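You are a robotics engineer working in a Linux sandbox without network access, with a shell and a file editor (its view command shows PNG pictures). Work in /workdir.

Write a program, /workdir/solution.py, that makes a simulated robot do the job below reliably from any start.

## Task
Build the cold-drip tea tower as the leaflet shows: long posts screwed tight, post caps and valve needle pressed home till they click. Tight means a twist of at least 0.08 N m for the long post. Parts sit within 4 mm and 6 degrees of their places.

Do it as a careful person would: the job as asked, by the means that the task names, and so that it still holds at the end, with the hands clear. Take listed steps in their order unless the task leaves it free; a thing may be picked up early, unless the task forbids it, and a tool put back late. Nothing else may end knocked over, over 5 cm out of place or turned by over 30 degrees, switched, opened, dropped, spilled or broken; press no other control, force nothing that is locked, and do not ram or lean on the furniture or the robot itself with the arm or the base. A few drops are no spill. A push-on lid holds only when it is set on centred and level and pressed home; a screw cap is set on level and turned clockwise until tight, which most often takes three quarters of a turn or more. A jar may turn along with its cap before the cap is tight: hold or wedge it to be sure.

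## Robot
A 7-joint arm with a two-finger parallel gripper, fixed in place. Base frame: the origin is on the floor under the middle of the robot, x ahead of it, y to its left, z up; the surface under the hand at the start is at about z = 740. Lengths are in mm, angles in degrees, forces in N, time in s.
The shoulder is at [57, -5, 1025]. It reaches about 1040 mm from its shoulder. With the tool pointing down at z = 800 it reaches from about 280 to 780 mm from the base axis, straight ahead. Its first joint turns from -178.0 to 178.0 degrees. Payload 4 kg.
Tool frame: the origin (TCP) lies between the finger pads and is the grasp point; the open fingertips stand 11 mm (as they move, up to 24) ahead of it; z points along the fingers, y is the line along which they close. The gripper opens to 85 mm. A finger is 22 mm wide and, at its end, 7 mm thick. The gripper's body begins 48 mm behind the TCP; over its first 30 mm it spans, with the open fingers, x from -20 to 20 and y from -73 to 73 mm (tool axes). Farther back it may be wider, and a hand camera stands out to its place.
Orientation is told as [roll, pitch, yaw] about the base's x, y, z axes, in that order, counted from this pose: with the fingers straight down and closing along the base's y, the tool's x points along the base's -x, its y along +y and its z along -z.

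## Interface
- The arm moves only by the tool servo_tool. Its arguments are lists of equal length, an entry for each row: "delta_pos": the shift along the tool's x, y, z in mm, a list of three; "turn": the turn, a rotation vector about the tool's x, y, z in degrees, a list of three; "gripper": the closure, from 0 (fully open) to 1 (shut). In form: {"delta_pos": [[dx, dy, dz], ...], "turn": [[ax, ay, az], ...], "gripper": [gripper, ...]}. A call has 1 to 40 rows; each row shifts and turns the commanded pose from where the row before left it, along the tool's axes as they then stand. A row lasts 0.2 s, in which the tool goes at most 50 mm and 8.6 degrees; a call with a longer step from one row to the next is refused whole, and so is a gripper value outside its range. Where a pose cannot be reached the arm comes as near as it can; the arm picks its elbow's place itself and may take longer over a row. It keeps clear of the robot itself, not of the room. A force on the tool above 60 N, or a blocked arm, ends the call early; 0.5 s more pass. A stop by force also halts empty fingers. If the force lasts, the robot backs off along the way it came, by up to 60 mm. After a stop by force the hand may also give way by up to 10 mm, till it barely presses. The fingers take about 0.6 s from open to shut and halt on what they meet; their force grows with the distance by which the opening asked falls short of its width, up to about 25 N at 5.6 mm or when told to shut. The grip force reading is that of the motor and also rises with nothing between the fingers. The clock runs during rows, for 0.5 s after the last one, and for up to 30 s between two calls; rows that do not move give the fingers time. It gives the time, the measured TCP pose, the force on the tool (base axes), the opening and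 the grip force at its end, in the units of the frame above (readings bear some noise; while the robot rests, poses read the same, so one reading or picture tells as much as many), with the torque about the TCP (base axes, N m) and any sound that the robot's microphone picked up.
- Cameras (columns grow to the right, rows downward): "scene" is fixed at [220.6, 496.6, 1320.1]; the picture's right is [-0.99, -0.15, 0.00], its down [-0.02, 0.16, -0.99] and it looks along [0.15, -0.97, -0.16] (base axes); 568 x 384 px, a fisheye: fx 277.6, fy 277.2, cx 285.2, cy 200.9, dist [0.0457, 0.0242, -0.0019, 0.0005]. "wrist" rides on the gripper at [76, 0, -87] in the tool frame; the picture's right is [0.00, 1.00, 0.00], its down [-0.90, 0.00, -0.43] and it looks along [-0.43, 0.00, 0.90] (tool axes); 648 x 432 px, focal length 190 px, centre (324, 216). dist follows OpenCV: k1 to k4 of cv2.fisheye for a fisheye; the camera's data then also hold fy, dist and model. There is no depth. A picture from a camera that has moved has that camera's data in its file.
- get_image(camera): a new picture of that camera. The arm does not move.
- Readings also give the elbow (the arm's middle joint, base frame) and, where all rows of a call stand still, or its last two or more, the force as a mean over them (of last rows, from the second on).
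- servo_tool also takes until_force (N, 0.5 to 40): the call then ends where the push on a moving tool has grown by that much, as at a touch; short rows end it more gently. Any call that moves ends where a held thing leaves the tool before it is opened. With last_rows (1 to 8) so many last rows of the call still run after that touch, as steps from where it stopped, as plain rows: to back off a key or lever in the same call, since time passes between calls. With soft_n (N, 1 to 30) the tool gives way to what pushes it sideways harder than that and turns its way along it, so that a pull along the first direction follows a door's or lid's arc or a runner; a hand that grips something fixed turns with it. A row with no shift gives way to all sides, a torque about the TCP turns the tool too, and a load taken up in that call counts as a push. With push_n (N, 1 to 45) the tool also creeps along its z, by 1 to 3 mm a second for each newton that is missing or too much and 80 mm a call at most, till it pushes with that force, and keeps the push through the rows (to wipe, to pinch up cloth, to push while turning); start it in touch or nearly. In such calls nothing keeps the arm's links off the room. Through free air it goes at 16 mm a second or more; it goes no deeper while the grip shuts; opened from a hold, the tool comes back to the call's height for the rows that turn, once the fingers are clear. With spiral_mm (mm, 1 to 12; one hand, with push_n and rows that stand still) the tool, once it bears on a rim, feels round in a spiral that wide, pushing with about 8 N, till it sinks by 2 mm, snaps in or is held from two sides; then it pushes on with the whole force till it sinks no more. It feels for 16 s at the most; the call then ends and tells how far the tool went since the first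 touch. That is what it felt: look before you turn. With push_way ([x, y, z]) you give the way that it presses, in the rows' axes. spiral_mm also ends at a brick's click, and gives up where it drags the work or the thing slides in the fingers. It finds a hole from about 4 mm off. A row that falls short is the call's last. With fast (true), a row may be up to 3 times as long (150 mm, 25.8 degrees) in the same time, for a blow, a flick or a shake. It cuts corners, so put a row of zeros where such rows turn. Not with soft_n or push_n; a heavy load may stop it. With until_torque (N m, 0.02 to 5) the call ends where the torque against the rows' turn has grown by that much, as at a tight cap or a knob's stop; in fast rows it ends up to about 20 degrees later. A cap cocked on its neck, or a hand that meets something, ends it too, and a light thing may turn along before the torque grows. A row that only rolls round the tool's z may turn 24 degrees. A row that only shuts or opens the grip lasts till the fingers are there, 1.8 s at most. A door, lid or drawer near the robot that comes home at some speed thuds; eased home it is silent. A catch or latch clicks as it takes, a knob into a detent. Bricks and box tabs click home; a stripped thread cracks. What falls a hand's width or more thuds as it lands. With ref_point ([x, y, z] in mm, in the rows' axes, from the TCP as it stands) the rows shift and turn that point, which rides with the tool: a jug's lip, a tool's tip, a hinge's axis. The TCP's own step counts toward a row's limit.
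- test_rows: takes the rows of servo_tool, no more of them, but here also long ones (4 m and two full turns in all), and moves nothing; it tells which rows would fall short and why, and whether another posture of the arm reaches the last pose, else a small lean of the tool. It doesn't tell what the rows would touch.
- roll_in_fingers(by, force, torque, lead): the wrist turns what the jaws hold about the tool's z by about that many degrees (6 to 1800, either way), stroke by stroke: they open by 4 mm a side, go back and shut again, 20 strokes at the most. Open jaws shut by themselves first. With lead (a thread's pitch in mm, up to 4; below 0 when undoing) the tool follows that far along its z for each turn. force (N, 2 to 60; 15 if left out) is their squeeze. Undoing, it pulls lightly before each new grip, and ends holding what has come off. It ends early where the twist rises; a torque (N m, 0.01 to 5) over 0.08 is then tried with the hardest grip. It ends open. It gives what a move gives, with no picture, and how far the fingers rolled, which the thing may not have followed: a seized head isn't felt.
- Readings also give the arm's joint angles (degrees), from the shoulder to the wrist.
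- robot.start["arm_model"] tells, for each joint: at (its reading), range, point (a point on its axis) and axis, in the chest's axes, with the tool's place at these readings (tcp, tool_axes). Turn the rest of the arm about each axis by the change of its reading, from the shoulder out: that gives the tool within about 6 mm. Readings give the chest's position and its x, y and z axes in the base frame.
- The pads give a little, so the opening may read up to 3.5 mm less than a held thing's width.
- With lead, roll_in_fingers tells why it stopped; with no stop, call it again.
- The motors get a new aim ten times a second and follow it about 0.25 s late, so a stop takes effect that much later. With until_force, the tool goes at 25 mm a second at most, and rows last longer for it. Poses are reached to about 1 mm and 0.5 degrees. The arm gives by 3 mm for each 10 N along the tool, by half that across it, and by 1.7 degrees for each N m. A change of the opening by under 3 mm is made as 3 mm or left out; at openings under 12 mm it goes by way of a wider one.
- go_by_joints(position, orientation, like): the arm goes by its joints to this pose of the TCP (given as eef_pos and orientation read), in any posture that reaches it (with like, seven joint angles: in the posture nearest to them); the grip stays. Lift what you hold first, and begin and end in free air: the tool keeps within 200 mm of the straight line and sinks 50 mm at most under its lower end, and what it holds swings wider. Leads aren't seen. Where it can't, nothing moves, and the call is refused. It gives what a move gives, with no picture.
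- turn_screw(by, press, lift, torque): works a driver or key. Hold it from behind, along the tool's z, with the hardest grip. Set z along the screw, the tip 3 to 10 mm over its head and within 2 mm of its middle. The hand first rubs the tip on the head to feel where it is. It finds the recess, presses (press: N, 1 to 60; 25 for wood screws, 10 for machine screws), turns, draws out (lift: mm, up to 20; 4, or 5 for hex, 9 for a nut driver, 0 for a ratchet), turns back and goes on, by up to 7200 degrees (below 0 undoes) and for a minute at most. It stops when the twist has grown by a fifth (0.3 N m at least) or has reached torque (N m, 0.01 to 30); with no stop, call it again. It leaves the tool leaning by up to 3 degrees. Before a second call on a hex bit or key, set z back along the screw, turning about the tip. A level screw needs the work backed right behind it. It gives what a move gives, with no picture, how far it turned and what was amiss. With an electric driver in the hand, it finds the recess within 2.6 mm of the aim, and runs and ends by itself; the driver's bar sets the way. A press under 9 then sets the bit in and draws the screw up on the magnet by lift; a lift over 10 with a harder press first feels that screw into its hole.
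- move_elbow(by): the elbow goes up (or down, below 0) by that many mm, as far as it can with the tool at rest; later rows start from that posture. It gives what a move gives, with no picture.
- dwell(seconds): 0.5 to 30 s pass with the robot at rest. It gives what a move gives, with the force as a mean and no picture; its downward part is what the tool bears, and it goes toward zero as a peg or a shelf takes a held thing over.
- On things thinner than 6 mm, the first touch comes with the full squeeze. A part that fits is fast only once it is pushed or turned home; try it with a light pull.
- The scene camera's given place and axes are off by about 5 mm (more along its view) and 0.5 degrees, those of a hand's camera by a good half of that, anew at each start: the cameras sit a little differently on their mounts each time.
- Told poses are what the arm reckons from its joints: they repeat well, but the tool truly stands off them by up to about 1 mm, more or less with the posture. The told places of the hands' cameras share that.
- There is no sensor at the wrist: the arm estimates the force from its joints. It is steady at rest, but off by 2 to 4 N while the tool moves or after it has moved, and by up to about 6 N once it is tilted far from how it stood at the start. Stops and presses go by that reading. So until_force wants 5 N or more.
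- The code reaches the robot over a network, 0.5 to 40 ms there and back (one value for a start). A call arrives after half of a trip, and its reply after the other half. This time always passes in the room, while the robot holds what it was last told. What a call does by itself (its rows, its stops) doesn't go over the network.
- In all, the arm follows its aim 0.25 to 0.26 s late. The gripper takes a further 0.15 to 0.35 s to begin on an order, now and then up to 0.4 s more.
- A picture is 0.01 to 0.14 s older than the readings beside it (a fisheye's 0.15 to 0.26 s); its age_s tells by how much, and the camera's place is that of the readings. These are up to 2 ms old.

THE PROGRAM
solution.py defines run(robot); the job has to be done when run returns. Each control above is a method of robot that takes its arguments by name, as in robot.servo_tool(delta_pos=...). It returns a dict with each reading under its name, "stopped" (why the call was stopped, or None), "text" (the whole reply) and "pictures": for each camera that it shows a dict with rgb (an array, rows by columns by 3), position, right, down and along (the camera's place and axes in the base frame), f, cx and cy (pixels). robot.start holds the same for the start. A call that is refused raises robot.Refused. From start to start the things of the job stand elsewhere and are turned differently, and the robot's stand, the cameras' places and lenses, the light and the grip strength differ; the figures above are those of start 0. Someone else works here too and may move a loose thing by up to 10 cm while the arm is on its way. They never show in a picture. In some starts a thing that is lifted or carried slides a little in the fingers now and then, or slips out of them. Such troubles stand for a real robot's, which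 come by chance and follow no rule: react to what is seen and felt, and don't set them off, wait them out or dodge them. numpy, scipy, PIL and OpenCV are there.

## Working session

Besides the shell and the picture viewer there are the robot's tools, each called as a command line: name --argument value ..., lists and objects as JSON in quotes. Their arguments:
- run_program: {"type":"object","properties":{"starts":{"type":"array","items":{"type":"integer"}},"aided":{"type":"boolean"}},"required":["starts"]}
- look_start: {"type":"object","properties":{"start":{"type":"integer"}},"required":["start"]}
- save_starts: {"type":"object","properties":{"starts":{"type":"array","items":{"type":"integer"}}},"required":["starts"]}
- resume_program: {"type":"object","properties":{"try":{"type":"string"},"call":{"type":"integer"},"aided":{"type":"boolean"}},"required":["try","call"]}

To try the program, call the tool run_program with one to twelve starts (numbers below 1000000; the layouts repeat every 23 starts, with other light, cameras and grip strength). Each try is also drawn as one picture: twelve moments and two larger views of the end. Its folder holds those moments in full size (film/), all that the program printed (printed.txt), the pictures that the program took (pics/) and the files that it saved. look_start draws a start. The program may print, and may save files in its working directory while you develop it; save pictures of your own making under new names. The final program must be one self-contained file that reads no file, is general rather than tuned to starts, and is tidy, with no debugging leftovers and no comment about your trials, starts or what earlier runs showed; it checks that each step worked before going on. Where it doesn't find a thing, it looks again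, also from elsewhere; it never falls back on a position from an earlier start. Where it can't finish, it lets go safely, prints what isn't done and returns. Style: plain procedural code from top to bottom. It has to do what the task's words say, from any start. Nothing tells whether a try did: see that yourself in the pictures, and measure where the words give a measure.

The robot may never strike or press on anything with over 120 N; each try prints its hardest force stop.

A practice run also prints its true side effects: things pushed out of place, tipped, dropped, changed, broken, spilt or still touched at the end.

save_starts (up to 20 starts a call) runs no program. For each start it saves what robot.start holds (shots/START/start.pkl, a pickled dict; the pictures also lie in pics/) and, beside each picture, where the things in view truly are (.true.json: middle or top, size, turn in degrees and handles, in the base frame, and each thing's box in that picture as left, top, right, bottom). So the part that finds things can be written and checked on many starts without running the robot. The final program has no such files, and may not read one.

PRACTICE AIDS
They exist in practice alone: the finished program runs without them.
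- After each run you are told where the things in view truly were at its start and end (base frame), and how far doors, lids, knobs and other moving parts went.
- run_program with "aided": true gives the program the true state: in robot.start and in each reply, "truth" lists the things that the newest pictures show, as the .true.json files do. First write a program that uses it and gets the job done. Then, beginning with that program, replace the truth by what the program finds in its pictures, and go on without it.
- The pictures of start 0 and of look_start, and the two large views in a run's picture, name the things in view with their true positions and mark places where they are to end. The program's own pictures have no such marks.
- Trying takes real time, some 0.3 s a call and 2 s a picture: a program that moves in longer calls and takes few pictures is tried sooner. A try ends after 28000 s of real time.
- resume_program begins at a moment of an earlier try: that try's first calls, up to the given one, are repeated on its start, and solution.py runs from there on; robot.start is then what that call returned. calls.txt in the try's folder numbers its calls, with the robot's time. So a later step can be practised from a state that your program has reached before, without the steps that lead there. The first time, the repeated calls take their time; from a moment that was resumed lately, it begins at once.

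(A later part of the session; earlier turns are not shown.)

```bash
cd /workdir; for f in src/*.py; do awk -v f=$f 'length>120 && !/^ *note\(/ && !/# dev$/ {print f":"NR":"length": "$0}' $f | sed 's#src/##'; done
```

```text
a_head.py:52:122:     'cap': [segment(0, 12, 9.5), segment(12, 15.5, 9.5, 8.6), segment(15.5, 18.5, 8.6, 6.4), segment(18.5, 20.5, 6.4, 3)],
b_fit.py:126:124:         seen &= ~behind_shape(points, view.camera[:3, 3], shape, pose, -0.15) | on_bore & (name == 'funnel' and eye[2] > 40)
b_fit.py:180:129:             lines = [(view, *outline(view, name, nudged(pose, gone, frame), [cover for cover in covers if cover[1] is not pose]))
b_fit.py:186:128:         rate = np.concatenate([pixel_rates(view, carried(since, movers), normals, frame) for view, _, normals, movers in lines])
b_fit.py:187:138:         distance, weight = np.hstack([nearest_edges(view, carried(since, points), normals, window) for view, points, normals, _ in lines])
b_fit.py:262:126:                     rate[:, 7 + 3 * k:10 + 3 * k] = pixel_rates(view, points, normals, pose_of(poses[k][:3, 3]))[:, [0, 1, 5]]
c_move.py:50:137:     upper = np.arctan2(np.hypot(x, y), z) - np.arccos(np.clip((UPPER_ARM ** 2 - FOREARM ** 2 + far ** 2) / (2 * far * UPPER_ARM), -1, 1))
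c_move.py:57:139:     spare = np.min([far - 255, 724 - far, 3 * (112 - joints[:, 5]), 3 * straight, 120 - abs(joints[:, 4]), 4 * (joints[:, 1] + 2)], axis=0)
c_move.py:62:124:     grid = np.stack(np.meshgrid(*[np.linspace(a, b, int((b - a) / gap) + 2) for a, b in zip(low, high)]), -1).reshape(-1, 3)
c_move.py:94:137:             nearest = np.minimum(nearest, np.hypot(np.maximum(side, 0), np.maximum(height, 0)) + np.minimum(np.maximum(side, height), 0))
c_move.py:114:123:     ends = np.stack([np.tile(SHOULDER, (len(tools), 1)), arm.elbow, arm.wrist, tools[:, :3, 3] - 170 * tools[:, :3, 2]], 1)
c_move.py:116:133:     clouds = [((1 - along) * ends[:, k, None] + along * ends[:, k + 1, None], thickness) for k, thickness in enumerate((65, 60, 47))]
c_move.py:195:121:         return list(itertools.islice((option for option in options if high(option) and clear(terms, option, wanted)), 6))
c_move.py:203:142:         pairs = [(a, b) for a in stops[0] for b in stops[1] if abs(a[2] - b[2]) <= 15 or a is stops[0][0] or b is stops[1][0] or not straight]
c_move.py:250:125:         slides = [piece.z0 + 2 - tips for piece in SHAPES[part.name] if piece.z0 > tips and 2 * piece.r0 < state.opening + 3]
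c_move.py:278:125:     """Follows a long way. The elbow is put up where it swings so far aside that it comes low or a joint might swing over."""
c_move.py:337:121:     High up, with the upper arm upright and the hand almost in line with the forearm, both turn round within little room.
c_move.py:340:128:     drawn_in, ahead, bent_down, bent_up = tools_from([[bearing(state.tool[:3, 3]), 400, 1200, 0, 0, 0], [0, 400, 1200, 0, 0, 0],
d_find.py:49:127:             glass=over(-red - 0.035, 0.02) * over(red + 0.22) * over(blue + 0.01) * over(0.2 - blue) * over(light + 0.85, 0.2),
d_find.py:56:123:         ruddy = (over(red - 0.18, 0.1) * over(red + 0.9 * blue - 0.01, 0.08) * over(-blue - 0.06, 0.06)).astype(np.float32)
d_find.py:65:132:     return {'filter': 'steel', 'ice grid': 'steel', 'needle': 'slim copper'}.get(name, MATERIAL[name]) if fallen else MATERIAL[name]
d_find.py:95:123:     bare = cv2.morphologyEx((material_at(views, 'table', points) > 0.25).astype(np.uint8), cv2.MORPH_OPEN, np.ones((3, 3)))
d_find.py:181:127:     """How much of the part's silhouette shows its material, how much of a band round it does, and how much of that is wood."""
d_find.py:211:134:     return max((search(views, name + ' marks', pose, {5: span(6, 0.5)}, pose, covers) for pose in tries), key=lambda pair: pair[1])[0]
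d_find.py:234:122:     scores = np.mean([1.6 * mean_over(layer(foot + z), disc(radius)) - mean_over(layer(foot + z), disc(1.25 * radius + 6))
d_find.py:240:122:     poses = [standing(x, y, foot) for x, y in peaks(scores * on_rack, xs, ys, max(1.2 * radius_of(name), 15), count, 0.2)]
d_find.py:242:131:         poses += [standing(x, y, HOLDER_FLOOR) for x, y in peaks(scores * (mean_over(pale, disc(60)) > 0.12), xs, ys, 30, 4, 0.05)]
d_find.py:247:145:             tries = [search(near, name, resting(name, x, y, RESTS[name][1], yaw), {0: span(15, 3), 1: span(15, 3)}) for yaw in range(0, 360, 12)]
d_find.py:250:133:                 pose, _ = search(near, name, pose, {0: span(3, 1.5), 1: span(3, 1.5), 5: span(8, 2)}, pose_of(middle_of(name, pose)))
d_find.py:268:127:     gap = np.min([np.minimum(distance_to(thing, points), distance_to(thing, points + [0, 0, 130]) + 30) for thing in backs], 0)
d_find.py:270:127:     options = [option for name in wanted for option in candidates(views, name, xs, ys, gap > min(radius_of(name), 28), layers)]
d_find.py:274:130:         hinted = any(abs(option.pose - hint)[:3, 3].max() < 7 and option.pose[:3, 2] @ hint[:3, 2] > 0.98 for hint in hints or ())
d_find.py:276:137:                 and not any(overlap(option, part) for part in [*chosen, *known] if not (part.built and (hinted or part.name in SPOUTED)))
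d_find.py:277:124:                 and all(distance_to(thing, carried(option.pose, body_points(option.name))).min() > -12 for thing in backs)):
d_find.py:315:122:             boxes.append(box('other', standing(*middle, TABLE + height / 2, yaw), [size[0] / 2, size[1] / 2, height / 2]))
d_more.py:25:124:             total += np.sqrt(edge_strength(view, pixels[near] + shifts, normals[None, near], cv2.INTER_CUBIC)).mean(1).max()
d_more.py:58:132:     values = np.stack([material_at(unexplained, material_of(name, True), plane(xs, ys, z), 0.5) * (z > TABLE) for z in heights], -1)
d_more.py:82:124:         cells = np.round((probes @ poses[:, :3, :3].transpose(0, 2, 1) + poses[:, None, :3, 3] - corner) / CELL).astype(int)
d_more.py:93:129:     poses[:, :3, 3] = random.choice(spots, len(poses)) - (poses[:, :3, :3] @ random.choice(inner, len(poses))[..., None])[..., 0]
d_more.py:103:132:     return best + [(pose @ slides)[filling(np.eye(4), pose @ slides).argmax()] if radius_of(name) < 10 else pose for pose in turned]
d_more.py:110:151:         if len(kept) < count and not any(abs(pose[:3, 2] @ other[:3, 2]) > 0.96 and np.linalg.norm(middle_of(name, pose) - middle_of(name, other)) < 12
d_more.py:124:124:     props = [thing for thing in obstacles_but(state.fixtures[0]) if over_table < 8 or thing.name not in ('wall', 'leaflet')]
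d_more.py:125:138:     gap = min(max(distance_to(thing, points).min(), -np.inf if thing.name in KIT and thing.name not in SPOUTED else 0) for thing in props)
d_more.py:135:129:         pose = turned_to_marks(views, name, fit(views, name, pose, [5, 5, 5, 10, 10, 0], frame, covers, (4, 4, 3, 2))[0], covers)
d_more.py:145:139:         alike *= np.interp(colour_match(nearest_views(state.first_views, middle_of(name, pose), 4), name, pose)[0], [0.35, 0.65], [1, 0.4])
d_more.py:159:132:         starts.append(climb(lambda at, moves: outline_scores(near, name, at, moves, covers), pose, middle, 2, np.degrees(3 / size)))
e_look.py:14:149:         if room(tool[None], points, obstacles_but() + state.maybe_there)[0] >= 26 and (low or carried(tool, points)[:, 2].min() > safe_height() - 2):
e_look.py:34:137:     rows = ((390, 0, np.linspace(right, 280, 4)), (490, 14, np.linspace(500, right + 40, 5)), (650, 22, np.linspace(right + 20, 260, 4)))
e_look.py:48:125:     return max(near, point[0] - reach), min(far, point[0] + reach), max(right, point[1] - reach), min(left, point[1] + reach)
e_look.py:108:121:             thing.pose, _ = settle(nearest_views(views, middle_of(thing.name, thing.pose), 4), thing.name, thing.pose, 6)
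e_look.py:139:121:     """Fits a needle that stands loose on the floor of the water glass and leans on its rim. Gives its pose and share."""
e_look.py:144:122:     fits = [fit(views, 'needle', pose, [2, 2, 1.5, 2, 2, 0], pose_of(middle_of('needle', pose)), covers) for pose in best]
e_look.py:187:121:     """Tells whether a look's score is good enough. A shadow or glare may keep it low, so less will do after setbacks."""
e_look.py:203:129:     due = [part for part in near if in_sight(view, carried(part.pose, body_points(part.name)), covers_of(part), 15).mean() > 0.8]
f_plan.py:34:137:         return [(hold_of(name, tilt) @ standing(0, 0, 0, side) @ standing(0, RING_WALL, 0, aside), 0, 0.5 * abs(tilt) + 0.1 * abs(aside))
f_plan.py:37:127:         return [(hold_of(name, side * tilt), tilt, 0) for tilt in (0, 10, 20, 32, 45, 56) for side in (1, -1)[:1 + (tilt > 0)]]
f_plan.py:39:131:     band = np.concatenate([np.arange(piece.z0, piece.z1, 0.5) for piece in SHAPES[name] if abs(piece.r0 + piece.r1 - width) < 0.8])
f_plan.py:58:129:              for turn in range(-135, 136, 15) for tilt, aside in ((0, 0), (0, 4), (0, -4), (15, 0), (-15, 0), (30, 0), (-30, 0))]
f_plan.py:72:122:     merit = np.where((abs(turns) <= 150 - 0.2 * leans) & (leans < MOST_LEAN) & (abs(tools[:, 2, 1]) < 0.3), 20.0, -np.inf)
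f_plan.py:114:121:     return best_stance(name, pose, hold, GRIPS[name][1] + 8, max(over, rise_over(name, pose, hold)), things, 8.0, margin)
f_plan.py:120:153:     holds = holds_of(name, lean_of(pose) > 15) + (rough_holds(pose) if name == 'cap' and abs(lean_of(seat) - lean_of(pose)) < 12 < lean_of(pose) else [])
g_work.py:37:122:     pose, share = fit([look()], part.name, pose, spread, pose_of(state.tool[:3, 3]) if on_side else None, covers_of(part))
g_work.py:45:122:     if GRIPS[part.name][1] < 10 and tips < TABLE + 4.5:  # a thin rod holds only if the fingertips reach down to the table
g_work.py:60:122:     """Finds how the held part sits between the pads; it may have slid down or swung there, or been pushed up in a jam."""
g_work.py:68:136:         swing = np.minimum(abs(steps[..., 4]) * (0.008 if jammed or lean_of(state.held.pose) > 15 else 0.03), 0.12 + 0.004 * abs(slide))
g_work.py:72:128:     for slide in np.arange(-6 if jammed else 0, min(31, height_of(name) - GRIPS[name][0] * (lean_of(state.held.pose) < 15)), 6):
g_work.py:78:142:     fits = [fit([view], name, expected, [0.4, 0.3 + ring, 0.4, 0.3 if ring else 0.15, 0.3, 0.7 if ring else 0], pads, windows=(2, 1.5, 1, 1))]
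g_work.py:79:146:     fits += [fit([view], name, expected, [0.8, 0.4 + ring, 10, 0.7 if ring else 0.2, 2, 4 if ring else 0], pads, windows=(1.5, 1, 1), first=start)
g_work.py:81:121:     merits = [share - doubt(step_between(expected, pose, pads)) - 0.05 * (k > 0) for k, (pose, share) in enumerate(fits)]
g_work.py:106:125:     """Corrects the tower's place and turn, as they appear at the height, by some of its parts. Tells whether they showed."""
g_work.py:108:130:     step, share = fit_together([view], [(part.name, part.pose) for part in parts], np.array([spread, spread, 0.8, 0.2, 0.2, 0.5]),
g_work.py:127:124:                 outline_scores(views, name, nudged(pose, step, frame), np.eye(4)[None])[0] for name, pose in marks)), frame)
g_work.py:140:144:     return min((part for part in tower() if part.name == step.bearer), key=lambda part: np.linalg.norm((part.pose - planned_seat(step))[:3, 3]))
g_work.py:152:125:     """Finds where a built glass stands within its play; it keeps near its known place unless another fits clearly better."""
g_work.py:155:141:     near, far = (fit([view], glass.name, start, [0.4, 0.4, 0, 0, 0, 0], covers=covers, windows=(1.5, 1, 1)) for start in (glass.pose, other))
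g_work.py:163:127:     """Measures the tower by the parts near the seat, then a ring's posts or a bearing glass alone. Tells whether it showed."""
g_work.py:177:123:     """Measures a seat that the held part will hide: with the empty hand, from the very pose in which it will come back."""
g_work.py:194:127:         merit, spin = plan_leave(state.held.name, shifted(seat, above * UP), state.in_hand, over, obstacles_but(), margin=-1.5)
g_work.py:205:138:     for above, step, gain in ((depth + 11, 4, 1), (depth + 7, 4, 0.5), (depth + 3, 4, 0.33), (depth - 4, 1, 0), (5, 2.5, 0), (-32, 1, 0)):
g_work.py:332:159:         pose, share = max((fit(views, part.name, start, spread, covers=covers_of(part), windows=(2, 1.5, 1, 1)) for start in starts), key=lambda pair: pair[1])
h_run.py:8:129:     return SimpleNamespace(name=name, bearer=bearer, height=height, depth=depth, over=over or depth + 16, left=left, place=place,
h_run.py:19:122:          + [step_of('water glass', 'ring', 216, 29, over=66), step_of('needle', 'water glass', 219, 11, over=103, left=5),
h_run.py:52:138:                 spots.append((merit[k], resting(part.name, *places[k, :2], tilt, np.degrees(headings[k]) if tilt else yaw_of(part.pose))))
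h_run.py:80:124:             way = abs(spot - part.pose).max() > 5 and plan_carry(part.name, part.pose, spot, 20, obstacles_but(part), takes)
h_run.py:106:128:     loose = [thing for thing in state.things if not thing.built and thing is not part and distance_to(thing, points).min() < 70]
h_run.py:125:124:             tips = pose_of([x, y, TABLE + 3 + 0.2 * abs(tilt)], axes @ turn_by([0, 0, turn]) @ DOWN @ turn_by([0, tilt, 0]))
h_run.py:129:125:             if arm.spare.min() > 0 and abs(arm.joints[:, 6]).max() < 150 and room(tools, hand_points(0), things).min() > 1.5:
h_run.py:146:149:                 later = [thing for thing in obstacles_but(part) if thing.name not in KIT or thing.built or thing.name in [s.name for s in ahead[k:]]]
h_run.py:175:128:     elif not any(put_ready(part, step, obstacles_but(part)) or bring_into_open(part) or push_free(part) or make_room_round(part)
h_run.py:188:122:         if plan_leave(part.name, shifted(spot, above * UP), state.in_hand, 30, obstacles_but(), margin=-1.5)[0] > -np.inf:
```

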